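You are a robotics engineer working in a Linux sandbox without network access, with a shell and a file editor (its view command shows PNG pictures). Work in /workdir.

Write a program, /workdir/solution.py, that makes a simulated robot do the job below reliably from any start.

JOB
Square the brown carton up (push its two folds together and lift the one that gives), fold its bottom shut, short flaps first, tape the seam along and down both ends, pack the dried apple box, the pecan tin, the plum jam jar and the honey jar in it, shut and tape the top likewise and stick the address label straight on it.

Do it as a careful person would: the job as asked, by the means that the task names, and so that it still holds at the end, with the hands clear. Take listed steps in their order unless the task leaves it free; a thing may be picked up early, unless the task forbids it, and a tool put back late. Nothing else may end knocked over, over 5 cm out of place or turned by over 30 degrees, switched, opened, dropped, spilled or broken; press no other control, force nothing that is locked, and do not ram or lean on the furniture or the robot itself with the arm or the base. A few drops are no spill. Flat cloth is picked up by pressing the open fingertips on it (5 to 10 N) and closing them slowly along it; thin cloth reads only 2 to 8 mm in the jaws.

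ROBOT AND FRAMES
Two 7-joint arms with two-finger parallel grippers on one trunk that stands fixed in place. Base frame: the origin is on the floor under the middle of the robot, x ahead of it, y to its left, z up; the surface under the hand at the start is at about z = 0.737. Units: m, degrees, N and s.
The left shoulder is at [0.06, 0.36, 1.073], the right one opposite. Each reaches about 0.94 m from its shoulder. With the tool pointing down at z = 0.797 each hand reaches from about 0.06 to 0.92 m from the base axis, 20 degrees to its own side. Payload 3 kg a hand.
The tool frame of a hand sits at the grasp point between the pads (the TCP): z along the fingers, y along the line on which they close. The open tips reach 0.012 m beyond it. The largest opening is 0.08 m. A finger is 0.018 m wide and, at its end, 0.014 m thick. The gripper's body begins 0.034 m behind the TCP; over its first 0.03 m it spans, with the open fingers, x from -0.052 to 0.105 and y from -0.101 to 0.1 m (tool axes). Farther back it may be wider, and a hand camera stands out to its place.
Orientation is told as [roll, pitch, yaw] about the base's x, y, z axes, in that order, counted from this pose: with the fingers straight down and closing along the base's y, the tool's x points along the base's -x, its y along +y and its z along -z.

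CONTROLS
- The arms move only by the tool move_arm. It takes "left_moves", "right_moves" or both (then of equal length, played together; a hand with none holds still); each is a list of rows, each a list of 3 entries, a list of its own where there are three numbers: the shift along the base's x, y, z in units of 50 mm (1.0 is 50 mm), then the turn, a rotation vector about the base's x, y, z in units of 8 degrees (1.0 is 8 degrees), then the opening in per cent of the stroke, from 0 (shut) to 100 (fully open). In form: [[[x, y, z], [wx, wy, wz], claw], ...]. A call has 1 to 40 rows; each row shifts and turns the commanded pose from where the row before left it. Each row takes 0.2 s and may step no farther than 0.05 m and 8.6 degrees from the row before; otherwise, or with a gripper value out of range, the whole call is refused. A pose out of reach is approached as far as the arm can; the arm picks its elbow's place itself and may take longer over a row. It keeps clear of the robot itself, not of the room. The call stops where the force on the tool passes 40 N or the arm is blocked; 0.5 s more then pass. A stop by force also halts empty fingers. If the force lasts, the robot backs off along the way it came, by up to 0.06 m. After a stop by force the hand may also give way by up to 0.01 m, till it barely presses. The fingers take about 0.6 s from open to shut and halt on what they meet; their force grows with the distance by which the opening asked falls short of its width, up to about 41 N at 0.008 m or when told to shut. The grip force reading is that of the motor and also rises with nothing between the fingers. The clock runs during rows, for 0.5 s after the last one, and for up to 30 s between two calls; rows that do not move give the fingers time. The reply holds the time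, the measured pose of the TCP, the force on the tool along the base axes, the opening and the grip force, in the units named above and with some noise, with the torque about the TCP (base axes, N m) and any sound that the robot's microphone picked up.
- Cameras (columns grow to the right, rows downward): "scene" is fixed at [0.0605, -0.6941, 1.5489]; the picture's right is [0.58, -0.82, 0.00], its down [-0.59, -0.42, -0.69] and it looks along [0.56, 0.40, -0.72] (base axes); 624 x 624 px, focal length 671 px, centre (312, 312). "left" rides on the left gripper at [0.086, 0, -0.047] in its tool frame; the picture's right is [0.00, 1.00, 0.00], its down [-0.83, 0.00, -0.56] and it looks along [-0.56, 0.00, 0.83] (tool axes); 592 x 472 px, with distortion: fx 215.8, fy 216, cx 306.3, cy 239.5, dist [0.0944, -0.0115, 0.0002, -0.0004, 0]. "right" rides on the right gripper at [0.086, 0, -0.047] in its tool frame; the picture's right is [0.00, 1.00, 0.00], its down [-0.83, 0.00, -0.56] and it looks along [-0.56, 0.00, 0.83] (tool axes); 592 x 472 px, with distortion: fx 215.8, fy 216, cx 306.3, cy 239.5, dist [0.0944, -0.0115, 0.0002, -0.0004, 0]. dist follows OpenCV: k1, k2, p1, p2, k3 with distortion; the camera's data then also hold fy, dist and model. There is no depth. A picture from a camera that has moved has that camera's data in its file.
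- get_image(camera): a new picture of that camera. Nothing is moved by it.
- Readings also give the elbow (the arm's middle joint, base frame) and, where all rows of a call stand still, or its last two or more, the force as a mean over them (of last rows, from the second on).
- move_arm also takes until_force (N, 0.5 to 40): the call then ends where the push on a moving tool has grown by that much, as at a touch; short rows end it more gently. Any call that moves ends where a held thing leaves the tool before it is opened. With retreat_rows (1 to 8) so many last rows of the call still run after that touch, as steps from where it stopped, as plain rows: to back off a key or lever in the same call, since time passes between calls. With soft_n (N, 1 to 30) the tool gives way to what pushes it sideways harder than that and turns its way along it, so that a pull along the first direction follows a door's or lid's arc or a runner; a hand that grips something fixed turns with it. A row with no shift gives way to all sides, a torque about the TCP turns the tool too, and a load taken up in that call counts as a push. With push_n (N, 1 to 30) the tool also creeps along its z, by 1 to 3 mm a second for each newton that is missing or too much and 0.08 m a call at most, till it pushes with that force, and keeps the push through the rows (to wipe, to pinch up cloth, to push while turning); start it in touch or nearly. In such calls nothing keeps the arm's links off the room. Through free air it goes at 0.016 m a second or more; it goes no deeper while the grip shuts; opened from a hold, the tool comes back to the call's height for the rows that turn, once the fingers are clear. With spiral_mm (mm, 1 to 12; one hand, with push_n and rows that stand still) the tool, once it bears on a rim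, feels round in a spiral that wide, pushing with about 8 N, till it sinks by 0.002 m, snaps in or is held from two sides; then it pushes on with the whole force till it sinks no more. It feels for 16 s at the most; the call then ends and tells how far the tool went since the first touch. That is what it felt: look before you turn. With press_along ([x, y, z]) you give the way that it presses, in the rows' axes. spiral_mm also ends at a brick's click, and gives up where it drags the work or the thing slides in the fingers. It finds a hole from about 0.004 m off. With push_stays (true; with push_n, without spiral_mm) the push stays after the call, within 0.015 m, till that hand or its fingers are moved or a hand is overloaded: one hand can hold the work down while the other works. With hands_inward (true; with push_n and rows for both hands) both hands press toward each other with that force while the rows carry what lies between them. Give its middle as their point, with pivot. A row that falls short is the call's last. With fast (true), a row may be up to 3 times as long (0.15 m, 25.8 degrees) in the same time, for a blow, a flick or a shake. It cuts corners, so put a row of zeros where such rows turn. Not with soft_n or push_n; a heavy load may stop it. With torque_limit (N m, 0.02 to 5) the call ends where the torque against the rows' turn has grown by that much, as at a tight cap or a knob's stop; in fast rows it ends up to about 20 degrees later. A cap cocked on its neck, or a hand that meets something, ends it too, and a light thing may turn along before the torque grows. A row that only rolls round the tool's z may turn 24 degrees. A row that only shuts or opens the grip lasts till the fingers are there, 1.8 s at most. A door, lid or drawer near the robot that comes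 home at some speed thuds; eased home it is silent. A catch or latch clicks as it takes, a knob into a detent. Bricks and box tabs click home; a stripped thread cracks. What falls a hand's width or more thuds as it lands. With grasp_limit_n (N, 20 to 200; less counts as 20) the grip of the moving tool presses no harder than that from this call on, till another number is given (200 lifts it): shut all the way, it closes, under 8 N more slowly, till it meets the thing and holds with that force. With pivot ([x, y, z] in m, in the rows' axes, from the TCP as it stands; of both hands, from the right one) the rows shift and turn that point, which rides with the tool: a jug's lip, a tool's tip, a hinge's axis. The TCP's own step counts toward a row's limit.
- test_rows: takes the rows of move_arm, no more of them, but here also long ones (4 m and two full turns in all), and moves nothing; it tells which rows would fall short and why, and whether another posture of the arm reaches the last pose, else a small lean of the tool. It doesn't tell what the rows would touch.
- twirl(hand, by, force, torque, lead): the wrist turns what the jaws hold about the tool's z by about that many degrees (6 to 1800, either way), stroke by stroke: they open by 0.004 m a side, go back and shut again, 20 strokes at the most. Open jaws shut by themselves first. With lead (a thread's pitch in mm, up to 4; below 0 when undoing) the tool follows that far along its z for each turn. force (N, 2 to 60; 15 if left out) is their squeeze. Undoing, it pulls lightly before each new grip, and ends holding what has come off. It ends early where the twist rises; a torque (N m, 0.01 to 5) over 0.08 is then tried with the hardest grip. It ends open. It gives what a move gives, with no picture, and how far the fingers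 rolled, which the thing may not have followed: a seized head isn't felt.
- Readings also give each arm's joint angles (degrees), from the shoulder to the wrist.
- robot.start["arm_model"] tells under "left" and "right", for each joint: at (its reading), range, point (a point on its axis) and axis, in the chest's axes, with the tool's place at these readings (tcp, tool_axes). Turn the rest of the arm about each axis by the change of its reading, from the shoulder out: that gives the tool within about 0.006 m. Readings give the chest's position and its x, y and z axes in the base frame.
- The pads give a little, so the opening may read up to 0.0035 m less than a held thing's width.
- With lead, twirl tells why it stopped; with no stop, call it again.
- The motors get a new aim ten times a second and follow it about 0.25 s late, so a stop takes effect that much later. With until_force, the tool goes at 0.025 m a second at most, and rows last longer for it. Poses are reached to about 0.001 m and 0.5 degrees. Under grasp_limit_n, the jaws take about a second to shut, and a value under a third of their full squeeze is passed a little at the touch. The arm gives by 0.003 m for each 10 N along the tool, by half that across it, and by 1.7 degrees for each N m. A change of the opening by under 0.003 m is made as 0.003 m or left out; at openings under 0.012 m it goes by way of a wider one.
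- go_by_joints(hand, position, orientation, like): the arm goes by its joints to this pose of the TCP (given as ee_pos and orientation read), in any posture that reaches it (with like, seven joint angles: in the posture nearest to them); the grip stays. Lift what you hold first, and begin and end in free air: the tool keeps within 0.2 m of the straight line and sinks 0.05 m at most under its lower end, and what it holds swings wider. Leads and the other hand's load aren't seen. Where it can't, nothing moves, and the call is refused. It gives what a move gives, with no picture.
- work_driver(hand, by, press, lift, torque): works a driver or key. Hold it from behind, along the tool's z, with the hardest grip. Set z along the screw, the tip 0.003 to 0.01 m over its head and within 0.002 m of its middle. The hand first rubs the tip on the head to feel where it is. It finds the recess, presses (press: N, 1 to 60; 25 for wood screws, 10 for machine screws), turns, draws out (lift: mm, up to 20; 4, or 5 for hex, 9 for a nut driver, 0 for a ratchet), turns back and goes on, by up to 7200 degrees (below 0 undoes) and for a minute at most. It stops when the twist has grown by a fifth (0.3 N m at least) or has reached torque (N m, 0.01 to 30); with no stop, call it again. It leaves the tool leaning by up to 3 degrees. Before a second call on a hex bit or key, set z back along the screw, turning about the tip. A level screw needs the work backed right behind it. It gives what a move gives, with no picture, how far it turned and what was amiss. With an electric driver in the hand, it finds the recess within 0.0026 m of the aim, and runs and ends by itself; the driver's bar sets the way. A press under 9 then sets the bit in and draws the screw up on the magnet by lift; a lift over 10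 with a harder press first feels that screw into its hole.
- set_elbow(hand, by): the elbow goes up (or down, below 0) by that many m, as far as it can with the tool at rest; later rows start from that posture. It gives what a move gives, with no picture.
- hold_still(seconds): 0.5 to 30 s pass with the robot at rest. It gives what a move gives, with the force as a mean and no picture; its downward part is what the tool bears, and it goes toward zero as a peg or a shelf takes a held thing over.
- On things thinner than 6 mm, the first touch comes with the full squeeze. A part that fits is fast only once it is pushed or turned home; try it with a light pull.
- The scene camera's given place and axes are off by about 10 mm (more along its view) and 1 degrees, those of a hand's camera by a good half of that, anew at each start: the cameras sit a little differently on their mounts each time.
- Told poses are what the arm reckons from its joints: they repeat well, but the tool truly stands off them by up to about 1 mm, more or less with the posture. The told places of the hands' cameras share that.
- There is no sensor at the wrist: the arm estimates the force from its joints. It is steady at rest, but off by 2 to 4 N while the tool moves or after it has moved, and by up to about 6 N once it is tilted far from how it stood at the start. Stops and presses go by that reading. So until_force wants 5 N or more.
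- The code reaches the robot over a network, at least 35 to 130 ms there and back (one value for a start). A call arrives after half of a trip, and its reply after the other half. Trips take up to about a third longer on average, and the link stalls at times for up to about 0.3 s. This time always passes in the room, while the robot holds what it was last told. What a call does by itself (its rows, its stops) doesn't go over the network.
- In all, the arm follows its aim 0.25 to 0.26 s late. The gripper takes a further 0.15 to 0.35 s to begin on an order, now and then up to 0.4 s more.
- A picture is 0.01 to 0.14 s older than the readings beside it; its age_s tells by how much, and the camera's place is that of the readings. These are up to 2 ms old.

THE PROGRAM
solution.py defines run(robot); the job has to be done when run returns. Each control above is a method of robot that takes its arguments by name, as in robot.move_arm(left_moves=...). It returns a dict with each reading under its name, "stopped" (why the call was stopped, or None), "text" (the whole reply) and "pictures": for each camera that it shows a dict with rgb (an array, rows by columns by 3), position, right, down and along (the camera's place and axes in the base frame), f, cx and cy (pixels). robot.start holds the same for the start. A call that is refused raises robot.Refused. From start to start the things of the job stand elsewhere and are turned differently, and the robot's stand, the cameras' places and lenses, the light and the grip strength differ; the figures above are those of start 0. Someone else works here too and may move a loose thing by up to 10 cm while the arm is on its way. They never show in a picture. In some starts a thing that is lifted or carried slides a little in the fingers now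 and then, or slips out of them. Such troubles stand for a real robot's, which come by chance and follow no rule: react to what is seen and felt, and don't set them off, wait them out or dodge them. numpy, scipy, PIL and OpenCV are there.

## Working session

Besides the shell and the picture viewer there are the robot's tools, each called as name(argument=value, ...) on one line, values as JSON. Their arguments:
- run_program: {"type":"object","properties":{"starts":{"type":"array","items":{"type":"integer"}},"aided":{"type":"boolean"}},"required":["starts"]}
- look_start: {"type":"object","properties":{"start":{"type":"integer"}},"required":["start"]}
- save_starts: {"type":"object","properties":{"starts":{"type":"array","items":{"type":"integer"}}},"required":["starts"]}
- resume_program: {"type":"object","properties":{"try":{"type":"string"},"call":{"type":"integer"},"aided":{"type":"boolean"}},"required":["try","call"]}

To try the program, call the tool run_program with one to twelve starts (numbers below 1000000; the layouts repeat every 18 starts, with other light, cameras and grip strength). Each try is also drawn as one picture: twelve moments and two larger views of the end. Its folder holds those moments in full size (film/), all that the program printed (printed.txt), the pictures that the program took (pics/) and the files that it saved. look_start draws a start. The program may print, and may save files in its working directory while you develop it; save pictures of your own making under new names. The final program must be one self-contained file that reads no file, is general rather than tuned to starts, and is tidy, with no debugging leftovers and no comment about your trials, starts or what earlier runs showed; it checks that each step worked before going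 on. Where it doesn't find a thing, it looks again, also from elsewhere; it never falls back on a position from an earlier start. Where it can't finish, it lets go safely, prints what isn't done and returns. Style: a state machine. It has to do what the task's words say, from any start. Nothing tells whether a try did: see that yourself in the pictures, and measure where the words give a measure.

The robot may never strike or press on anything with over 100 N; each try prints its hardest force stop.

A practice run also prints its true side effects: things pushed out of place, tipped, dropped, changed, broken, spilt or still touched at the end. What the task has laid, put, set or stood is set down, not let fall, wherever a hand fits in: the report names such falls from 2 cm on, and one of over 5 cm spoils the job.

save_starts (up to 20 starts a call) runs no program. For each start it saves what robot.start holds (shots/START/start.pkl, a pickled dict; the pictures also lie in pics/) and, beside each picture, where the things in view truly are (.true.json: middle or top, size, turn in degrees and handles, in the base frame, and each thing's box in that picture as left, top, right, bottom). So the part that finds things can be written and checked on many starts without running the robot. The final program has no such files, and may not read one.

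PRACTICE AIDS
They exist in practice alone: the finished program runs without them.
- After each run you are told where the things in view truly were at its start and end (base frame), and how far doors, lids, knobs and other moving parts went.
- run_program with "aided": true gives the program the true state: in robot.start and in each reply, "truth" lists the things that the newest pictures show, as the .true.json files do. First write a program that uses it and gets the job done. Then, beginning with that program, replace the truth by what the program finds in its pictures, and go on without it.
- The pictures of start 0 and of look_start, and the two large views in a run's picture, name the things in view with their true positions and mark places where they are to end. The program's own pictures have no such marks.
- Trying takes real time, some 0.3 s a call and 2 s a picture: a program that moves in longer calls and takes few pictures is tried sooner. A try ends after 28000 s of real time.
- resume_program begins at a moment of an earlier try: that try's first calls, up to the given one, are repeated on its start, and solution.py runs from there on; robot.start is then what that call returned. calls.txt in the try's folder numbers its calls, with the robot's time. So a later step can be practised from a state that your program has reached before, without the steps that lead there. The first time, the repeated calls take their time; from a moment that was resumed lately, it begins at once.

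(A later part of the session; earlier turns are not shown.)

```bash
cd /workdir && cat src/c_vision.py src/d_things.py
```

```text
# --------------------------------------------------------------------------- pictures

CAMERA_AT = vec(0.086, 0, -0.047)
CAMERA_AXES = rot(Y, -34.1) @ rot(Z, 90)
USUAL_TABLE = 0.74


def hues(rgb):
    """Log red/green and log blue/green: the colour without its brightness."""
    level = np.log(rgb + 4.0)
    return level[..., ::2] - level[..., 1:2]


def commonest(hue):
    if len(hue) < 100:
        raise Trouble("the table and the carton are not in view")
    close = np.linalg.norm(hue[::5, None] - hue, axis=2) < 0.06
    return np.median(hue[close[close.sum(1).argmax()]], 0)


class Camera:
    """What is learnt about one hand camera: its mount's error, its colour cast and how it shows table and card."""

    def __init__(self):
        self.mount = np.zeros(6)
        self.gain = np.ones(3, np.float32)
        self.table_hue = self.card_hue = None

    def balance(self, samples):
        """Learn the colours from samples that are mostly table and card."""
        hue = hues(samples[samples.mean(1) > 55])
        warmth = hue @ vec(0.4, -0.92)
        card, table = commonest(hue[warmth > 0.26]), commonest(hue[warmth < 0.1])
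        cast = vec(0.57 * card[0] - 0.115, 0.2 * (card[1] + table[1]) + 0.06)
        self.gain = np.exp(-np.float32([cast[0], 0, cast[1]]))
        self.table_hue, self.card_hue = table - cast, card - cast


class View:
    """One undistorted picture of a hand camera, sorted into colours."""

    def __init__(self, camera, picture, hand_pose, opening):
        self.camera = camera
        self.told_place = np.array(picture["position"], float)
        told = np.array([picture[k] for k in ("right", "down", "along")], float).T
        self.told_axes = Rotation.from_matrix(told).as_matrix()
        self.focal = vec(picture["f"], picture.get("fy", picture["f"]))
        self.centre = vec(picture["cx"], picture["cy"])
        lens = np.array([[self.focal[0], 0, self.centre[0]], [0, self.focal[1], self.centre[1]], [0, 0, 1]])
        raw = np.asarray(picture["rgb"], np.float32)
        self.size = raw.shape[1::-1]
        maps = cv2.initUndistortRectifyMap(lens, vec(*picture.get("dist", [0] * 5)), None, lens, self.size, cv2.CV_32F)
        rgb = np.clip(cv2.remap(raw, *maps, cv2.INTER_CUBIC), 0, 255)
        framed = cv2.erode(cv2.remap(np.ones(raw.shape[:2], np.uint8), *maps, cv2.INTER_NEAREST), np.ones((5, 5)))
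        self.valid = (framed > 0) & ~self.cover(self.fingers(hand_pose, opening))
        if camera.table_hue is None:
            pixels = self.project(grid(span(0.6, 0.2, 0.01), span(-0.2, 0.45, 0.01), [USUAL_TABLE]))
            camera.balance(self.lookup(cv2.blur(rgb, (5, 5)), pixels)[self.lookup(self.valid, pixels)])
        self.rgb = rgb * camera.gain
        self.colours = self.sort_colours()

    @staticmethod
    def fingers(hand_pose, opening):
        place, axes = hand_pose
        parts = []
        for s in (1, -1):
            rings = [[(x, s * (opening / 2 + y), z) for x in (-0.016, 0.016) for y in (-0.006, thick)]
                     for z, thick in ((0.019, 0.021), (-0.05, 0.04))]
            parts.append(np.array(rings) @ axes.T + place)
        return parts

    def sort_colours(self):
        sharp, soft = (cv2.GaussianBlur(self.rgb, (0, 0), blur) for blur in (0.8, 2.5))
        table, card = self.camera.table_hue, self.camera.card_hue
        off_table, off_card = (np.linalg.norm(hues(sharp) - hue, axis=2) for hue in (table, card))
        plain = self.valid & ((off_table < 0.06) | (off_card < 0.1))
        level = np.percentile(sharp.mean(2)[plain], 70) if plain.sum() > 2000 else 135.0

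        def polar(rgb):
            a, b = np.moveaxis(hues(rgb), 2, 0)
            return np.degrees(np.arctan2(b, a)), np.hypot(a, b), rgb.mean(2) / level

        def tinted(image, first, last, weakest, darkest):
            return ((image[0] - first) % 360 < last - first) & (image[1] > weakest) & (image[2] > darkest)

        sharp, soft = polar(sharp), polar(soft)
        _, strength, light = sharp
        white = (strength < np.minimum(0.2, 1.5 * off_table)) & (light > min(1.2, 205 / level))
        cream = tinted(soft, -112, -62, 0.12, min(1.25, 200 / level))
        colours = {
            "table": (off_table < 0.15) & (light > 0.3) & (light < 1.5) & ~white,
            "card": tinted(sharp, bearing(card) - 18, bearing(card) + 18, 0.52 * norm(card), 0.15)
            & (strength < norm(card) + 0.31),
            "orange": tinted(sharp, -95, -42, max(0.68, norm(card) + 0.22), 0.15),
            "red": tinted(sharp, -45, 40, 0.5, 0.25) | tinted(sharp, -58, -45, 0.9, 0.25),
            "green": tinted(sharp, -172, -108, 0.3, 0.2) & (off_table > 0.2),
            "blue": tinted(sharp, 100, 165, 0.36, 0.15) & (off_table > 0.2),
            "pink": tinted(soft, -52, 30, 0.1, 0.85) & (soft[1] < 0.6),
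            "cream": cream,
            "white": white,
            "dark": light < 0.55,
        }
        return {name: mask & self.valid for name, mask in colours.items()}

    def mask(self, names):
        """Pixels of any of the named colours; 'not' before them gives all others."""
        words = names.split()
        hit = np.any([self.colours[w] for w in words if w != "not"], axis=0)
        return self.valid & ~hit if words[0] == "not" else hit

    def pose(self):
        mount = self.camera.mount
        return self.told_place + self.told_axes @ mount[:3], self.told_axes @ matrix(mount[3:])

    def project(self, points):
        place, axes = self.pose()
        local = (points - place) @ axes
        return local[..., :2] / np.maximum(local[..., 2:], 0.01) * self.focal + self.centre

    def ground(self, pixels, height):
        """Where the rays through these pixels meet the level at that height."""
        place, axes = self.pose()
        flat = (np.asarray(pixels, float) - self.centre) / self.focal
        rays = np.concatenate([flat, np.ones_like(flat[..., :1])], -1) @ axes.T
        return place + rays * (height - place[2]) / np.minimum(rays[..., 2:], -0.05)

    def cover(self, solid):
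        """The pixels that the solid would cover."""
        image = np.zeros(self.size[::-1], np.uint8)
        for part in solid:
            corners = np.round(16 * self.project(part.reshape(-1, 3))).astype(np.int32)
            cv2.fillConvexPoly(image, cv2.convexHull(corners), 1, shift=4)
        return image > 0

    def lookup(self, image, pixels):
        """The image's values at these pixels, zero outside it."""
        x, y = np.moveaxis(np.rint(pixels).astype(np.int32), -1, 0)
        inside = (x >= 0) & (y >= 0) & (x < self.size[0]) & (y < self.size[1])
        return (image[y * inside, x * inside].T * inside.T).T


# --------------------------------------------------------------------------- model fitting

def corners_of(solid):
    return np.concatenate([part.reshape(-1, 3) for part in solid])


def outline(view, solid, spacing=5.0):
    """Points of the solid's outline: (corner, corner, share) each, their pixels and outward normals."""
    first, second, start = [], [], 0
    for part in solid:
        k = part.shape[1]
        ring = np.arange(k) + start
        first += [ring, ring + k, ring]
        second += [np.roll(ring, -1), np.roll(ring, -1) + k, ring + k]
        start += 2 * k
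    first, second = np.concatenate(first), np.concatenate(second)
    corners = corners_of(solid)
    flat = view.project(corners)
    run = flat[second] - flat[first]
    length = np.linalg.norm(run, axis=1)
    count = np.clip(np.round(length / spacing), 0, 60).astype(int)
    edge = np.repeat(np.arange(len(count)), count)
    share = ((np.arange(len(edge)) - np.repeat(np.cumsum(count) - count, count) + 0.5) / count[edge])[:, None]
    pixels = view.project(corners[first[edge]] * (1 - share) + corners[second[edge]] * share)
    normals = run[edge, ::-1] * (1, -1) / length[edge, None]
    free = np.ones((2, len(edge)), bool)
    probes = np.array([pixels + 0.05 * normals, pixels - 0.05 * normals])
    for part in solid:
        hull = cv2.convexHull(view.project(part.reshape(-1, 3)).astype(np.float32))[:, 0].astype(float)
        inward = (np.roll(hull, -1, 0) - hull)[:, ::-1] * (-1, 1)
        free &= ~(probes @ inward.T > (hull * inward).sum(1)).all(2)
    normals *= np.where(free[0], 1, -1)[:, None]
    cover = view.cover(solid)
    keep = (free[0] ^ free[1]) & view.lookup(view.valid & ~cover, pixels + 4 * normals)
    keep &= view.lookup(view.valid & cover, pixels - 4 * normals)
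    return (first[edge][keep], second[edge][keep], share[keep]), pixels[keep], normals[keep]


def find_edges(view, pixels, normals, inner, outer, reach):
    """How far along each normal the inner colours give way to the outer ones (nan: nowhere)."""
    if not len(pixels):
        return np.zeros(0)
    steps = np.arange(-reach - 5, reach + 6)
    lines = pixels[:, None] + steps[None, :, None] * normals[:, None]
    is_in, is_out = (view.lookup(view.mask(names), lines).astype(float) for names in (inner, outer))
    at = np.arange(5, len(steps) - 5)
    score = sum(is_in[:, at - k] for k in range(1, 5)) * sum(is_out[:, at + k] for k in range(1, 5)) / 16
    best = (score - 0.2 * (steps[at] / reach) ** 2).argmax(1)
    rows = np.arange(len(pixels))
    near = lines[rows[:, None], best[:, None] + np.arange(1, 10)].astype(np.float32)
    profile = cv2.remap(view.rgb, near[..., 0], near[..., 1], cv2.INTER_LINEAR)
    inside, outside = profile[:, :2].mean(1), profile[:, -2:].mean(1)
    grey = outside / (np.linalg.norm(outside, axis=1, keepdims=True) + 1e-6)
    change = inside - outside
    change -= 0.85 * grey * (change * grey).sum(1, keepdims=True)
    drop = np.maximum(-np.diff((profile * change[:, None]).sum(2)), 0) ** 2
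    fine = (drop * (np.arange(8) - 3.5)).sum(1) / (drop.sum(1) + 1e-6)
    return np.where(score[rows, best] >= 0.5, steps[at][best] + fine, np.nan)


def fit(views, model, guess, slack, inner, outer="table", reaches=(10, 5, 3)):
    """Adjust the numbers of a model, each within about its slack, to the outlines in the views.

    Returns them and the share of the outline that was found where the model has it.
    """
    guess, slack = np.array(guess, float), np.array(slack, float)
    shift = np.zeros(len(guess))
    for reach in reaches:
        solid = model(guess + shift * slack)
        marks, total = [], 0
        for view in views:
            (i, j, share), pixels, normals = outline(view, solid)
            offset = find_edges(view, pixels, normals, inner, outer, reach)
            ok = np.isfinite(offset)
            total += len(ok)
            marks.append((view, i[ok], j[ok], share[ok], normals[ok], (pixels * normals).sum(1)[ok] + offset[ok]))

        def misses(s):
            corners = corners_of(model(guess + s * slack))
            return np.concatenate([(v.project(corners[i] * (1 - t) + corners[j] * t) * n).sum(1) - seen
                                   for v, i, j, t, n, seen in marks])

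        here = misses(shift)
        slope = np.array([(misses(shift + 0.01 * e) - here) / 0.01 for e in np.eye(len(shift))]).T
        for scale in np.geomspace(reach / 2, max(0.6, reach / 6), 6):
            weighted = slope.T / (1 + (here / scale) ** 2)
            shift -= np.linalg.solve(weighted @ slope + 2 * np.eye(len(shift)), weighted @ here + 2 * shift)
            here = misses(shift)
    fit.debug = here  #DEV
    return guess + shift * slack, (np.abs(here) < 1.5).sum() / max(total, 20)


def scores(views, probes, poses, height):
    """How well each pose (x, y, yaw) puts the probes (points, colours, weight) on their colours."""
    total = np.zeros(len(poses))
    c, s = cos(poses[:, 2:]), sin(poses[:, 2:])
    for points, names, weight in probes:
        x, y, z = np.asarray(points, float).reshape(-1, 3).T
        world = np.stack([poses[:, :1] + c * x - s * y, poses[:, 1:2] + s * x + c * y, height + z + 0 * c], -1)
        hits = seen = 0
        for view in views:
            code = view.lookup(view.valid + view.mask(names).astype(np.uint8), view.project(world))
            hits, seen = hits + (code > 1).sum(1), seen + (code > 0).sum(1)
        total += weight * hits / np.maximum(seen, 0.7 * len(x))
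    return total


def grid(*axes):
    return np.stack(np.meshgrid(*axes, indexing="ij"), -1).reshape(-1, len(axes)).astype(float)


def span(middle, half, step):
    return middle + np.arange(-round(half / step), round(half / step) + 1) * step


def search(views, probes, poses, height):
    score = scores(views, probes, poses, height)
    return poses[score.argmax()], score.max()


def frame(length, width, z, count=5):
    """Points round a rectangle."""
    along, across = np.linspace(-1, 1, count) * 0.8, (-1, 1)
    return np.vstack([grid(along, across, [0]), grid(across, along, [0])]) * (length / 2, width / 2, 0) + Z * z


def circle(radius, z):
    return drum(radius, 0, z=z)[0, ::2]


# --------------------------------------------------------------------------- the things

class Shape:
    """One way that a thing can rest: its solid, the blocks that bound it and the colours on and round it."""

    def __init__(self, solid, probes, turns, inner, outer="table", bounds=None):
        self.solid, self.probes, self.turns = solid, probes, turns
        self.inner, self.outer, self.bounds = inner, outer, bounds or solid
        self.size = np.ptp(corners_of(solid), axis=0)

    def find(self, views, table, places):
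        """The best match among the places (x, y, 0) on a table of that height."""
        first = scores(views, self.probes[:2], places, table)
        poses = (places[np.argsort(-first)[:500], None] + grid([0], [0], self.turns)).reshape(-1, 3)
        score, matches = scores(views, self.probes, poses, table), []
        while len(matches) < 4 and score.max() >= (0.45 if matches else 0):
            guess = poses[score.argmax()]
            pose, edges = fit(views, lambda p: placed(self.solid, p, table), guess, (0.01, 0.01, 8),
                              self.inner, self.outer)
            colours = scores(views, self.probes, pose[None], table)[0]
            matches.append(Found(self, pose, table, 0.6 * colours + 0.4 * edges))
            score[np.linalg.norm((poses - guess)[:, :2], axis=1) < 0.05] = 0
        return max(matches, key=lambda match: match.trust)


class Frame:
    """A level frame on the table."""

    def __init__(self, pose, table):
        self.pose, self.yaw = vec(*pose[:3]), pose[2]
        self.origin, self.axes = vec(pose[0], pose[1], table), rot(Z, pose[2])

    def at(self, x, y, z):
        return self.origin + self.axes @ vec(x, y, z)

    def moved(self, along):
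        return Frame([*self.at(along, 0, 0)[:2], self.yaw], self.origin[2])

    def __call__(self, *poses):
        """These tool poses, given in this frame, in the base frame."""
        return [(self.origin + self.axes @ place, self.axes @ axes) for place, axes in poses]

    def local(self, points):
        return (points - self.origin) @ self.axes


class Found(Frame):
    """Where a thing was seen, and how far the pictures bear that out (0 to 1)."""

    def __init__(self, shape, pose, table, trust):
        super().__init__(pose, table)
        self.shape, self.trust = shape, trust
        self.blocks = placed(shape.bounds, pose, table)


def box_shape(length, width, height, colour):
    probes = [(frame(length - 0.012, width - 0.008, height - 0.004), colour, 0.4),
              (grid(span(0, 0.04, 0.01), (-0.01, 0.01), [height / 2]), colour + " white", 0.3),
              (frame(length + 0.04, width + 0.04, height / 2), "not " + colour, 0.3)]
    bounds = [block(length + 0.005, width + 0.005, height)]
    return Shape([block(length, width, height)], probes, range(0, 180, 10), "not table card", bounds=bounds)


def jar_shape(lid):
    probes = [(np.vstack([circle(0.008, JAR_HEIGHT), circle(0.016, JAR_HEIGHT)]), lid, 0.5),
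              (circle(0.02, JAR_HEIGHT / 2), "not table", 0.2),
              (circle(0.042, JAR_HEIGHT), "not white " + lid, 0.3)]
    bounds = [drum(JAR_RADIUS + 0.004, JAR_HEIGHT)]
    return Shape([drum(JAR_RADIUS, JAR_HEIGHT)], probes, [0], "not table", bounds=bounds)


def gun_shape():
    """The origin is the middle of the roll; x points to the nose."""
    handle = block(0.127, 0.021, 0.027, -0.1255, -0.027, 0.016)
    probes = [(circle(0.02, 0.057), "red", 0.3), (circle(0.047, 0.056), "orange", 0.3),
              (grid(span(-0.13, 0.05, 0.01), [-0.027], [0.04]), "red", 0.4)]
    bounds = [drum(0.058, 0.058), handle, block(0.08, 0.06, 0.058, 0.08, -0.045)]
    return Shape([drum(0.054, 0.049, z=0.006), handle], probes, range(0, 360, 4), "orange red", bounds=bounds)


def label_shape():
    """The label on its feeder; x points from its free end into the feeder."""
    probes = [(frame(0.104, 0.068, FEEDER_HEIGHT), "white", 0.5),
              (frame(0.14, 0.1, FEEDER_HEIGHT), "table dark card", 0.5)]
    return Shape([block(0.115, 0.077, 0.001, z=FEEDER_HEIGHT)], probes, range(-72, 73, 6), "white", "table dark card",
                 [block(0.142, 0.12, FEEDER_HEIGHT + 0.003, 0.014)])


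def laid_label_shape():
    probes = [(frame(0.104, 0.068, 0), "white", 0.5), (frame(0.14, 0.1, 0), "not white", 0.5)]
    return Shape([block(0.115, 0.077, 0.001)], probes, range(-90, 90, 6), "white", "not white")


def leaflet_shape():
    """The origin is the middle of its lower edge; x points to where it leans."""
    up = vec(sin(28), 0, cos(28))
    across = span(0, 0.2, 0.025)
    probes = [(grid([0], (-0.02, 0, 0.02), [0]) + up * 0.015, "white", 0.05),
              (grid([-0.015], (-0.02, 0, 0.02), [0]), "table card", 0.05),
              (np.vstack([grid([0], across, [0]) + up * rise for rise in (0.015, 0.04)]), "white", 0.4),
              (grid([-0.015], across, [0]), "table card", 0.3),
              (grid([0.01], (-0.25, -0.235, 0.235, 0.25), [0]), "not white", 0.2)]
    board, with_stand = (slab(-Y * 0.211, Y * 0.422, up * 0.3, np.cross(Y, up) * depth) for depth in (0.003, 0.17))
    return Shape([board], probes, range(-45, 46, 3), "white", bounds=[with_stand])


JAR_RADIUS, JAR_HEIGHT, FEEDER_HEIGHT = 0.0255, 0.057, 0.075
APPLES, PECANS, JAM, HONEY = GOODS = ("dried apple box", "pecan tin", "plum jam jar", "honey jar")
CARTON, GUN, LABEL, LEAFLET = "carton", "tape gun", "address label", "leaflet"
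SHAPES = {
    APPLES: [box_shape(0.105, 0.052, 0.034, "green")],
    PECANS: [box_shape(0.09, 0.054, 0.03, "blue")],
    JAM: [jar_shape("pink")],
    HONEY: [jar_shape("cream")],
    GUN: [gun_shape()],
    LABEL: [label_shape()],
    LEAFLET: [leaflet_shape()],
}
LAID_LABEL = laid_label_shape()


def table_outline(views, table, inside):
    """The corners of the table top that holds the point inside."""
    xs, ys = span(0.75, 0.6, 0.01), span(-0.15, 1.0, 0.01)
    cells = grid(xs, ys, [table])
    votes = np.zeros(len(cells))
    for view in views:
        say = 2.0 * view.mask("table") - view.mask("not table white card")
        votes += view.lookup(say, view.project(cells))
    top = (votes > 0) | (np.linalg.norm(cells[:, :2] - inside[:2], axis=1) < 0.12)
    top = cv2.morphologyEx(top.reshape(len(xs), -1).astype(np.uint8), cv2.MORPH_OPEN, np.ones((3, 3)))
    _, parts = cv2.connectedComponents(cv2.dilate(top, np.ones((7, 7))))
    main = (top > 0) & (parts == np.bincount(parts[top > 0]).argmax())
    points = cells[main.ravel()]
    fits = [(np.percentile((points @ rot(Z, yaw))[:, :2], (0.5, 99.5), axis=0), yaw) for yaw in range(-45, 45)]
    (low, high), yaw = min(fits, key=lambda f: np.prod(f[0][1] - f[0][0]))
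    return placed([block(*(high - low), 1.0, *(high + low) / 2, -0.5)], (0, 0, yaw), table)[0]
```

```bash
cd /workdir && cat src/z_dev.py; cat tools/build.sh tools/sum.sh tools/sq.sh tools/l.sh tools/ed.py; cat tools/kin.py; ls
```

```text
# ======================================================================= DEV ONLY
import pickle, base64, time, traceback, sys, zlib
np.set_printoptions(precision=1, suppress=True, linewidth=200)
TR = {}; FRESH = {}; NC = [0]; SHOTS = []
def log(*a):
    with open('log.txt', 'a') as f: print(*a, file=f)
def _f(v, k=1, d=0): return ','.join('%.*f' % (d, x * k) for x in v)
def _angles():
    return ' '.join(''.join(w[0] for w in n.split()[2:]) + '%d' % t['now'] for n, t in sorted(FRESH.items()) if 'now' in t and 'carton' in n and abs(t['now']) >= 2 and abs(t['now'] - 90) > 1 and 'back wall' not in n and 'right wall' not in n)
def _carton():
    t = FRESH.get('brown carton')
    return 'c%s y%.0f t%d' % (_f(t['centre'], 1000), t['yaw'], t['tilt']) if t else ''
def _take(r):
    tr = r.get('truth') or []
    if isinstance(tr, dict): tr = tr['things']
    FRESH.clear(); FRESH.update({t['name']: t for t in tr}); TR.update(FRESH)
def _where():
    f = sys._getframe(2); out = []
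    while f:
        if isinstance(f.f_locals.get('self'), Worker) and f.f_code.co_name not in ('go', 'both', 'run', 'wrapped', 'push_long_flaps', 'roll', 'push', 'pinch'): out.append(f.f_code.co_name)
        f = f.f_back
    return out[0] if out and out[0] != 'travel' else '>' + (out[1] if len(out) > 1 else '')
_call = Arms.call
def call(self, control, **k):
    NC[0] += 1
    try: r = _call(self, control, **k)
    except Trouble as e: log('#%d REFUSED' % NC[0], str(e)[:200]); raise
    _take(r)
    if control == 'get_image':
        h = k['camera']; p = dict(r['pictures'][h]); p['rgb'] = cv2.imencode('.png', np.asarray(p['rgb']))[1]
        with open('shots.pkl', 'ab') as f: pickle.dump(dict(n=NC[0], hand=h, pic=p, pose=self.pose(h), w=self.opening(h), T=dict(FRESH), tag=_where(), state=STATE[0]), f)
        log('#%d pic' % NC[0], h); return r
    hs = [h for h in HANDS if h + '_moves' in k or k.get('hand') == h or control == 'hold_still']
    s = ' | '.join('%s %s F%s w%.0f' % (h[0].upper(), _f(r[h + '_ee_pos'], 1000), _f(r[h + '_force']), r[h + '_grip_width'] * 1000) + (' M%s' % _f(r[h + '_moment'], 1, 1) if norm(r[h + '_moment']) > .45 else '') + (' e%.0f' % (1000 * norm(self.aim[h][0] - self.pose(h)[0])) if control == 'move_arm' and len(k[h + '_moves']) < 40 and norm(self.aim[h][0] - self.pose(h)[0]) > .003 else '') for h in hs)
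    extra = ' '.join(l for l in r['text'].split('\n') if not l.startswith(('left_', 'right_', 'chest', 't:')) and 'joints allow' not in l and ' so far' not in l)
    log('#%d' % NC[0], _where(), s, _angles(), _carton(), ('!! ' + extra[:230]) if extra.strip() else '')
    if 'reach' in extra or control == 'set_elbow' or any(r[h + '_joint angles'][5] < 20 for h in hs): log('    joints', *[_f(r[h + '_joint angles']) for h in hs])
    return r
Arms.call = call
def true_pose(name):
    t = FRESH.get({GUN: 'red tape gun'}.get(name, name)) or TR.get({GUN: 'red tape gun'}.get(name, name))
    if not t: return None
    p = vec(*t['centre'][:2], t['yaw'] + (90 if name in (LABEL, LEAFLET) else 0))
    p[:2] += (rot(Z, p[2]) @ {GUN: vec(.036, .0095, 0), LEAFLET: vec(-.091, 0, 0)}.get(name, 0 * X))[:2]
    return p
def held_truth(place, axes):
    t = FRESH.get('red tape gun')
    return t and (GUN_GRASP[1] @ ((vec(*t['centre']) - place) @ axes) + GUN_GRASP[0]) * 1000 - (-36, -9.5, 29)
_match = Worker.match
def match(self, name, *a, **k):
    m = _match(self, name, *a, **k); p = true_pose(name)
    log('   see', name, _f(m.pose, 1, 3), 'trust %.2f' % m.trust, 'shape%d' % SHAPES[name].index(m.shape), '' if p is None else 'err %s %.1f' % (_f(m.pose[:2] - p[:2], 1000), 0 if 'jar' in name else wrap(m.yaw - p[2], 180)))
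    return m
Worker.match = match
_see = Worker.see_carton
def see_carton(self, *a, **k):
    r = _see(self, *a, **k); c = self.carton; s = ''
    for a, b in (('brown carton left wall', 'brown carton right wall'), ('brown carton', 'brown carton back wall')):
        if a in FRESH and b in FRESH: s = 'err %s' % _f(c.pose[:2] - (vec(*FRESH[a]['centre']) + FRESH[b]['centre'])[:2] / 2, 1000)
    if 'brown carton' in FRESH: s += ' yaw %.1f' % wrap(c.yaw - FRESH['brown carton']['yaw'], 180)
    log('   see carton', _f(c.pose, 1, 3), r, 'trust %.2f' % c.trust, s, '|', _angles()); return r
Worker.see_carton = see_carton
STATE = ['']
def dump(job):
    d = {k: v for k, v in job.__dict__.items() if k not in ('arms', 'room', 'squaring', 'closing', 'held', 'reserved')}
    d['gun_place'] = job.gun_place and job.gun_place.pose
    d['cams'] = {h: c.__dict__ for h, c in job.arms.cameras.items()}; d['claw'] = job.arms.claw
    d['room'] = job.room.table, job.room.top, {n: (f.pose, f.shape.solid if n == CARTON else SHAPES[n].index(f.shape)) for n, f in job.room.things.items()}
    return base64.b64encode(zlib.compress(pickle.dumps(d))).decode()
def load(job, text):
    d = pickle.loads(zlib.decompress(base64.b64decode(text)))
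    for h, c in d.pop('cams').items(): job.arms.cameras[h].__dict__.update({'card_hue': vec(.19, -.51), **c})
    job.arms.claw = d.pop('claw'); z, top, things = d.pop('room'); job.room = Room(z, top)
    for n, (p, s) in things.items():
        if n == CARTON: job.note_carton(s, p)
        else: job.room.things[n] = Found(SHAPES[n][s], p, z, 1)
    d['gun_place'] = Frame(things[GUN][0] if d['gun_place'] is None else d['gun_place'], z) if GUN in things or d['gun_place'] is not None else None
    d.pop('visits'); job.__dict__.update(d)
def _wrap(name):
    inner = getattr(Job, name)
    def wrapped(self):
        STATE[0] = name
        log('== %s @%d t%.0f real%.0f' % (name, NC[0], self.arms.reading['t'], time.time() - T0))
        with open('states.txt', 'a') as f: print(NC[0], name, dump(self), file=f)
        if name == STOP: raise SystemExit
        try: return inner(self)
        except Trouble as e:
            log('TROUBLE', name, e); NT[0] += 1
            if NT[0] > MAXT: raise SystemExit
            raise
    setattr(Job, name, wrapped)
for _n in Job.STEPS: _wrap(_n)
_feel = Job.feel_table
def feel(self):
    z = self.room.table; _feel(self); t = TR.get('red tape gun') or TR.get('pecan tin')
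    if t: log('   table seen %.1f felt %.1f' % tuple(1000 * (v - t['foot_top_z'][0]) for v in (z, self.room.table)))
Job.feel_table = feel
T0 = time.time(); NT = [0]; STOP = None; RESUME = None; MAXT = 2
def run(robot):
    _take(robot.start); job = Job(robot)
    try:
        if RESUME: NC[0] = RESUME[0]; load(job, RESUME[2]); job.run(RESUME[1])
        else: job.run()
    except SystemExit: pass
    except Exception: log('CRASH', traceback.format_exc())
    log('END', STATE[0], 't%.0f real%.0f' % (job.arms.reading['t'], time.time() - T0))
#!/bin/bash
# build.sh final | build.sh dev [STOP=state] [MAXT=n] [from=rundir:state[:k]]
cd /workdir; cat src/[a-y]_*.py | grep -v '#DEV' > solution.py
[ "$1" = final ] && exit
cat src/[a-y]_*.py > solution.py
cat src/z_dev.py >> solution.py; shift
for a in "$@"; do case $a in
 STOP=*) echo "STOP='${a#STOP=}'" >> solution.py;;
 MAXT=*) echo $a >> solution.py;;
 +*) cat ${a#+} >> solution.py;;
 from=*) IFS=: read d s k <<< "${a#from=}"; l=$(grep " $s " runs/$d/states.txt | sed -n "${k:-1}p"); set -- $l; echo "RESUME=($1,'$2','$3')" >> solution.py; echo resume $d call $1;;
esac; done
python3 -c "import ast;ast.parse(open('solution.py').read())"
#!/bin/bash
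# sum.sh run : troubles and ends per start
for d in /workdir/runs/$1_start*; do echo "## ${d##*_}: $(grep -E '^END' $d/log.txt)"; grep -B1 -E '^(TROUBLE|CRASH)' $d/log.txt | grep -v '^--' | sed -E 's/ \(the readings.*//; s/; the commanded.*//' | cut -c1-${W:-200}; done
#!/bin/bash
awk '/== square/{p=1} /== stand/{exit} p' /workdir/runs/$1_start$2/log.txt | grep -v -E '^#[0-9]+ (pic|>look|>park|park|back_off|fold|>open_tube|lift) ' | sed -E 's/ w40//g; s/ y-[0-9]+//; s/_tube//' | cut -c1-170 | grep -v -E '^#.* lw([2-9]|[2-5][0-9]) '
#!/bin/bash
# l.sh run start [from-state] [to-state]  : compact log
f=/workdir/runs/$1_start$2/log.txt
awk -v a="== $3" -v b="== ${4:-ZZZ}" 'index($0,a)==1{p=1} index($0,b)==1{exit} p' $f | grep -v -E '^#[0-9]+ (pic|>look|>park|park|lift|release|>take|>put) ' | sed -E 's/ (lw|rw|bw)8[0-9]//g; s/ t90//; s/ w80//g' | cut -c1-${W:-260}
"""usage: from ed import *; rep(file, old, new); fn(file, name, newtext) replaces a def/class block"""
import re,glob
def _p(f): return glob.glob('/workdir/src/%s_*.py'%f)[0] if len(f)==1 else f
def rep(f,a,b,n=1):
    p=_p(f); s=open(p).read()
    assert s.count(a)>=1, 'missing in %s: %s'%(f,a[:70])
    assert n==0 or s.count(a)==n, '%d times: %s'%(s.count(a),a[:70])
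    open(p,'w').write(s.replace(a,b))
def fn(f,name,new):
    p=_p(f); L=open(p).read().split('\n')
    idx=[i for i,l in enumerate(L) if re.match(r'( {4})?(def|class) %s\b'%name,l)]
    assert len(idx)==1,(name,idx)
    i=idx[0]; ind=len(L[i])-len(L[i].lstrip()); j=i+1
    while j<len(L) and (not L[j].strip() or len(L[j])-len(L[j].lstrip())>ind): j+=1
    if new.strip():
        while not L[j-1].strip(): j-=1
        L[i:j]=new.strip('\n').split('\n')
    else: L[i:j]=[]
    open(p,'w').write('\n'.join(L))
"""offline kinematics: postures along the elbow swivel"""
exec(open('/workdir/tools/lib.py').read())
from scipy.optimize import least_squares
_S=pickle.load(open('/workdir/shots/0/start.pkl','rb')); AM=_S['arm_model']; CH=vec(0,0,1.073)
def fk(h,q):
    m=AM[h]; R=np.eye(3); t=np.zeros(3); P=[]
    for j,a in enumerate(q):
        p=vec(*m['point'][j]); P.append(R@p+t+CH); r=rot(m['axis'][j],a-m['at'][j]); t=t+R@(p-r@p); R=R@r
    return R@vec(*m['tcp'])+t+CH,R@np.array(m['tool_axes']).T,P
def swivel(h,q):
    P=fk(h,q)[2]; s=SHOULDER[h]; a=unit(P[5]-s); e=P[3]-s; e=e-a*(a@e); u=unit(Z-a*a[2]); return np.degrees(np.arctan2(-SIDE[h]*np.cross(u,e)@a,u@e))
def ik(h,pose,sw,q0):
    def f(q):
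        p,R,_=fk(h,q); return np.r_[(p-pose[0])*1000,rotvec(R@pose[1].T),wrap(swivel(h,q)-sw)]
    r=least_squares(f,q0); return r.x,r.cost
def follow(h,poses,sw=0,q=None):
    q=vec(*_S[h+'_joint angles']) if q is None else q
    for g in poses:
        for p in blend(h,fk(h,q)[:2],g)[1::2]+[g]: q,c=ik(h,p,sw,q)
    return q
data
exp
pics
runs
shots
solution.py
src
start0
tools
view
```

```bash
cd /workdir && tools/sum.sh 068 | cut -c1-220; ls runs | tail -12
```

```text
## start1003: END press_label t1154 real1357
#39 take L 523,58,813 F-1,-0,-0 w40 lw2 c572,-183,738 y-86 t0 !! stopped in row 4 (left hand): the held thing left the tool
TROUBLE lay_out stopped in row 4 (left hand): the held thing left the tool
## start1007: END press_label t1074 real1303
## start1012: END press_label t1170 real1388
## start1014: END flip t517 real558
    joints -9,88,58,96,-87,-20,-4 6,44,-40,113,70,114,-164
TROUBLE flip stopped in row 4 (left hand): the arm was blocked (hand on something outside)
    joints -9,87,58,98,-81,-22,-10 6,43,-38,113,69,113,-164
TROUBLE flip stopped in row 4 (left hand): the arm was blocked (hand on something outside)
    joints -8,87,57,97,-84,-22,-7 5,44,-38,113,69,113,-164
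TROUBLE flip stopped in row 4 (left hand): the arm was blocked (hand on something outside)
## start1017: END lay_out t408 real329
   see pecan tin 0.796,-0.127,89.160 trust 0.49 shape0 err 95,433 -67.8
TROUBLE lay_out the pecan tin is nowhere to be seen
   see pecan tin 0.795,-0.127,87.791 trust 0.47 shape0 err 94,433 -69.2
TROUBLE lay_out the pecan tin is nowhere to be seen
   see pecan tin 0.795,-0.126,89.329 trust 0.48 shape0 err 94,434 -67.7
TROUBLE lay_out the pecan tin is nowhere to be seen
## start1023: END pack t840 real912
   see pecan tin 0.735,0.114,3.247 trust 0.77 shape0 err 0,-1 2.2
TROUBLE pack the right hand cannot take the pecan tin where it is
    joints 38,71,15,27,-15,62,3
TROUBLE pack the left hand did not get where it was sent
    joints 39,68,12,31,-12,60,3
TROUBLE pack the left hand did not get where it was sent
## start1040: END tape_bottom t465 real493
    joints 6,69,47,98,-53,3,-17
TROUBLE square stopped in row 7 (right hand): the force on the tool passed its limit at 40 N
    joints 16,45,77,72,-45,91,29
TROUBLE turn the left hand did not get where it was sent
#224 lift L 479,-336,1007 F1,0,-1 w80 e12 lw87 c463,-493,872 y-5 t90 
TROUBLE tape_bottom the tape gun has caught on the carton
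## start1063: END press_label t1168 real1385
#292 >approach R 613,-92,982 F1,1,0 w37 e214 lw87 c609,-365,791 y176 t90 !! heard: thud stopped in row 17 (right hand): the held thing left the tool
TROUBLE pack stopped in row 17 (right hand): the held thing left the tool
## start1070: END press_label t1152 real1370
    joints -0,46,34,124,-36,6,-28
TROUBLE square stopped in row 4 (right hand): the force on the tool passed its limit at 40 N
## start1072: END press_label t1114 real1347
063_start32
063_start35
068_start1003
068_start1007
068_start1012
068_start1014
068_start1017
068_start1023
068_start1040
068_start1063
068_start1070
068_start1072
```

```bash
cd /workdir && W=200 tools/l.sh 068 1017 survey | grep -v -E '^#[0-9]+ (feel|slide)' | head -90
```

```text
== survey @0 t0 real0
#1 >overview L 561,80,1127 F0,1,-1 | R 562,-421,1127 F0,0,1 lw2 c592,-286,747 y-94 t0 
   see leaflet 0.767,-0.289,0.267 trust 0.77 shape0 err -2,1 0.3
   see tape gun 0.563,-0.672,8.348 trust 0.76 shape0 err 1,-1 0.3
   see address label 0.720,0.026,12.881 trust 0.90 shape0 err -1,4 -0.1
   see dried apple box 0.539,0.138,3.922 trust 0.90 shape0 err -1,1 -0.1
   see pecan tin 0.602,0.009,21.848 trust 0.79 shape0 err 1,-1 -0.2
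   see plum jam jar 0.474,-0.059,-0.143 trust 0.94 shape0 err 0,1 0.0
   see honey jar 0.611,-0.110,0.575 trust 0.96 shape0 err -0,2 0.0
#20 >feel_table R 420,-360,788 F-0,0,2 w0 lw2  
    joints -1,12,1,162,-3,7,2
    joints -1,16,0,160,-3,3,2
    joints -1,19,0,160,-3,2,2
    joints -1,19,0,160,-3,2,2
    joints -4,1,4,163,-0,16,0
   table seen 0.8 felt 0.4
   see leaflet 0.767,-0.288,0.272 trust 0.77 shape0 err -2,2 0.3
   see tape gun 0.563,-0.672,8.344 trust 0.76 shape0 err 1,-1 0.3
   see address label 0.720,0.026,12.904 trust 0.90 shape0 err -1,4 -0.1
   see dried apple box 0.539,0.138,3.315 trust 0.88 shape0 err -1,1 -0.7
   see pecan tin 0.602,0.009,22.151 trust 0.79 shape0 err 1,-1 0.2
   see plum jam jar 0.474,-0.059,-0.112 trust 0.94 shape0 err 0,1 0.0
   see honey jar 0.611,-0.110,0.586 trust 0.96 shape0 err -0,2 0.0
== lay_out @24 t49 real43
   see carton 0.587,-0.370,-94.132 [] trust 0.87 err 1,0 yaw -0.1 | lw2
   see dried apple box 0.540,0.138,4.951 trust 0.86 shape0 err -0,1 1.0
   see pecan tin 0.601,0.011,22.542 trust 0.98 shape0 err -0,1 0.5
   see plum jam jar 0.473,-0.059,0.115 trust 0.97 shape0 err -1,1 0.0
   see honey jar 0.611,-0.113,0.071 trust 0.98 shape0 err 0,-1 0.0
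   see honey jar 0.611,-0.110,-1.488 trust 0.89 shape0 err -0,2 0.0
#34 take L 611,-109,790 F0,1,0 w64 lw2 c592,-286,747 y-94 t0 
#35 take L 610,-110,791 F1,1,0 w50 lw2 c592,-286,747 y-94 t0 
#36 take L 611,-110,822 F1,1,-3 w50 lw2 c592,-286,747 y-94 t0 
#38 put L 660,-101,791 F-0,1,0 w50 lw2 c592,-286,747 y-94 t0 
#40 put L 660,-99,861 F-0,1,0 w70 lw2 c592,-286,747 y-94 t0 
   see plum jam jar 0.472,-0.057,-0.324 trust 0.81 shape0 err -2,3 0.0
#44 take L 471,-57,792 F-0,0,1 w64 lw2 c592,-286,747 y-94 t0 
#45 take L 472,-57,792 F-1,0,1 w50 lw2 c592,-286,747 y-94 t0 
#46 take L 472,-57,821 F0,0,-2 w50 lw2 c592,-286,747 y-94 t0 
#48 put L 480,59,792 F-0,1,-0 w50 lw2 c592,-286,747 y-94 t0 
#50 put L 480,60,861 F1,0,-1 w71 lw2 c592,-286,747 y-94 t0 
   see dried apple box 0.539,0.138,4.890 trust 0.82 shape0 err -1,1 0.9
   see pecan tin 0.601,0.011,22.403 trust 0.96 shape0 err -0,1 0.4
   see plum jam jar 0.481,0.058,0.001 trust 0.93 shape0 err -1,2 0.0
   see honey jar 0.662,-0.101,0.015 trust 1.00 shape0 err 1,-0 0.0
#54 >slide R 588,-356,812 F-1,-1,1 lw2 c592,-286,747 y-94 t0 
    joints 6,21,0,148,-3,11,12
    joints 4,11,2,150,-1,19,11
== lay_out @60 t121 real101
   see carton 0.496,-0.334,-100.274 [] trust 0.61 err 1,0 | lw2
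   see dried apple box 0.540,0.139,5.186 trust 0.85 shape0 err -0,2 1.2
   see pecan tin 0.601,0.011,22.577 trust 0.95 shape0 err -0,1 0.6
   see plum jam jar 0.482,0.058,-0.367 trust 0.91 shape0 err -0,2 0.0
   see honey jar 0.662,-0.101,-0.245 trust 1.00 shape0 err 1,-0 0.0
   see honey jar 0.659,-0.102,-0.112 trust 0.96 shape0 err -2,-1 0.0
#70 take L 659,-101,791 F-1,1,1 w64 lw2 c511,-251,747 y-100 t0 
#71 take L 659,-101,791 F-1,1,1 w50 lw2 c511,-251,747 y-100 t0 
#72 take L 659,-102,821 F-0,1,-2 w50 lw2 c511,-251,747 y-100 t0 
#74 put L 659,141,792 F1,0,-1 w50 lw2 c511,-251,747 y-100 t0 
#76 put L 660,140,862 F0,1,-1 w71 lw2 c511,-251,747 y-100 t0 
   see pecan tin 0.601,0.009,22.557 trust 0.79 shape0 err 0,-1 0.6
#81 take R 602,9,767 F-1,0,2 w67 lw2 c511,-251,747 y-100 t0 
    joints 27,43,7,109,-21,18,28
#82 take R 601,9,767 F-0,-0,2 w54 lw2 c511,-251,747 y-100 t0 
    joints 27,43,7,109,-21,18,28
#83 take R 595,7,797 F-0,-1,1 w54 lw2 c511,-251,747 y-100 t0 
    joints 26,38,8,112,-20,20,27
    joints -19,39,2,109,-6,20,10
#85 put R 700,-560,767 F-1,1,2 w54  c511,-251,747 y-100 t0 
    joints -19,44,2,106,-6,18,10
    joints -19,44,2,106,-6,18,10
#87 put R 686,-554,836 F1,-0,2 w70  c511,-251,747 y-100 t0 
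   see dried apple box 0.540,0.136,3.438 trust 0.83 shape0 err -0,-1 -0.6
   see pecan tin 0.532,0.137,3.385 trust 0.65 shape0 err -169,697 26.4
   see plum jam jar 0.481,0.057,0.522 trust 0.87 shape0 err -1,1 0.0
   see honey jar 0.661,0.142,0.571 trust 1.00 shape0 err -0,2 0.0
   see dried apple box 0.540,0.136,3.926 trust 0.96 shape0 err 0,-1 -0.1
#95 take R 539,136,771 F-1,-2,2 w65 lw2 c511,-251,747 y-100 t0 
#96 take R 540,136,771 F-1,-2,2 w51 lw2 c511,-251,747 y-100 t0 
#97 take R 540,137,801 F0,0,1 w51 lw2 c511,-251,747 y-100 t0 
#100 put R 682,-560,801 F-1,2,1 w51 e29  c511,-251,747 y-100 t0 !! stopped in row 3 (right hand): the force on the tool changed by as much as was asked; the commanded pose now lies on the row's line, 
#102 put R 680,-560,841 F0,-2,1 w70  c511,-251,747 y-100 t0 
   see dried apple box 0.793,-0.131,89.544 trust 0.51 shape0 err 112,428 -4.5
   see dried apple box 0.820,0.011,103.538 trust 0.49 shape0 err 139,570 9.5
   see dried apple box 0.693,-0.559,92.758 trust 0.75 shape0 err 12,-0 -1.2
   see pecan tin 0.794,-0.125,89.240 trust 0.53 shape0 err 93,435 -67.8
   see pecan tin 0.810,-0.020,10.831 trust 0.50 shape0 err 109,540 33.8
   see pecan tin 1.000,-0.461,3.031 trust 0.47 shape0 err 299,99 26.0
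   see pecan tin 0.814,-0.490,-26.463 trust 0.50 shape0 err 113,70 -3.5
   see pecan tin 0.754,-0.030,12.454 trust 0.45 shape0 err 53,530 35.5
```

```bash
cd /workdir && grep -n -B7 -A2 'TROUBLE turn' runs/068_start1040/log.txt | cut -c1-420; echo ....; grep -n -B32 'TROUBLE tape_bottom' runs/068_start1040/log.txt | cut -c1-250
```

```text
243-#158 turn R 463,-496,997 F-2,-0,0 w32 lw87 rbf88 c463,-496,872 y-5 t90 
244-#159 lift R 462,-497,1057 F1,-0,-0 w32 lw87 rbf88 c463,-496,872 y-5 t90 
245-== turn @159 t323 real301
246-#160 >look L 378,-230,1161 F0,2,0 w80 e42 | R 388,-527,1176 F0,0,0 w80 lw87 rbf88 c463,-496,872 y-5 t90 !! left hand out of reach, approached as far as the arm can: row 21 (row 21: the arm would meet the other arm; short by 0.005 m and 0.0 degrees)
247-    joints 21,26,53,81,-22,80,21 97,50,-140,134,28,87,-111
248-#161 >look L 378,-251,1164 F1,2,-1 w80 e21 lw87 rbf88 c463,-496,872 y-5 t90 !! left hand out of reach, approached as far as the arm can: row 3 (row 3: the arm would meet the other arm; short by 0.021 m and 2.0 degrees)
249-    joints 16,45,77,72,-45,91,29
250:TROUBLE turn the left hand did not get where it was sent
251-#162 >park L 369,500,1100 F-0,1,-1 w80 lw87 rbf88 c463,-496,872 y-5 t90 
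252-#163 park L 370,500,1100 F-2,-0,-1 w80 lw87 rbf88 c463,-496,872 y-5 t90 
....
314-#206 meet_wall R 691,-429,1061 F0,-1,-4 w22 lw87 c463,-493,872 y-5 t90 
315-      roller [137.2   0.  -46.2] [ 0.2 -1.   0.6]
316-#207 meet_wall R 688,-429,1061 F4,-0,-5 w22 M0.2,-0.4,-0.1 lw87 c463,-493,872 y-5 t90 
317-      roller [137.1  -0.  -47. ] [-0.8 -9.  -1.4]
318-#208 lay_tape R 683,-428,1108 F4,-2,-4 w22 M0.3,-0.5,-0.3 lw87 c463,-493,872 y-5 t90 !! heard: rip
319-      roller [132.3  -0.7  -0. ] [ -2.2 -11.9  -0.2]
320-#209 lay_tape R 572,-418,1137 F0,1,-6 w22 M0.3,0.4,-0.1 lw87 c463,-493,872 y-5 t90 !! heard: rip
321-      roller [118.3  -0.7  13.2] [-1.2  1.1  1.8]
322-#210 lay_tape R 572,-417,1134 F-0,-0,-1 w22 e11 lw87 c463,-493,872 y-5 t90 !! stopped in row 7 (right hand): the force on the tool changed by as much as was asked; the commanded pose now lies on the row's line, as far along as the tool got
323-   far 123.9 higher -0.5
324-#211 lay_tape R 559,-417,1123 F0,0,4 w22 M0.3,0.7,-0.1 lw87 c463,-493,872 y-5 t90 !! heard: rip, rip
325-      roller [18.4 -0.4 10.7] [ 1.3  4.9 -0.4]
326-#212 lay_tape L 423,-402,976 F-0,2,-1 w80 lw87 c463,-493,872 y-5 t90 
327-#213 lay_tape L 437,-253,996 F0,-1,-1 w80 lw87 c463,-493,872 y-5 t90 
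328-#214 >approach L 479,-336,1010 F-0,1,-0 w80 lw87 c463,-493,872 y-5 t90 
329-#215 hold L 479,-336,939 F-1,1,1 w80 lw87 c463,-493,872 y-5 t90 
330-    joints 33,49,33,85,55,18,83
331-#216 hold L 479,-336,939 F-1,1,7 w80 e4 lw87 c463,-493,872 y-5 t90 
332-    joints 33,49,33,85,55,17,83
333-#217 hold L 479,-336,939 F-1,1,13 w80 e7 lw87 c463,-493,872 y-5 t90 
334-    joints 33,49,33,85,55,17,82
335-#218 hold L 480,-336,939 F-1,1,16 w80 e10 lw87 c463,-493,872 y-5 t90 
336-    joints 33,50,33,84,55,17,82
337-#219 hold L 480,-337,938 F-0,1,19 w80 e11 lw87 c463,-493,872 y-5 t90 
338-    joints 33,50,33,84,55,17,82
339-#220 lay_tape R 243,-386,1084 F-1,-1,-0 w22 lw87 c463,-493,872 y-5 t90 !! heard: rip, rip, rip
340-      roller [-97.6  -0.5  10.6] [ -2.  -12.9  -0.9]
341-#221 lay_tape R 189,-381,1054 F6,-2,6 w27 M0.3,1.5,-0.3 lw87 c463,-493,872 y-5 t90 !! the right upper arm leant on something, up to 10 N heard: rip
342-      roller [-148.6   -0.6  -16.7] [ 6.4 24.5 -3.5]
343-#222 withdraw_gun R 184,-382,1057 F12,-7,-1 w27 M0.3,1.3,0.1 lw87 c463,-493,872 y-5 t90 !! the right upper arm leant on something, up to 16 N heard: snap
344-#223 withdraw_gun R 315,-391,1195 F-1,0,-6 w22 M0.2,0.5,-0.3 lw87 c463,-493,872 y-5 t90 !! the right upper arm leant on something, up to 14 N
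345-#224 lift L 479,-336,1007 F1,0,-1 w80 e12 lw87 c463,-493,872 y-5 t90 
346:TROUBLE tape_bottom the tape gun has caught on the carton
```

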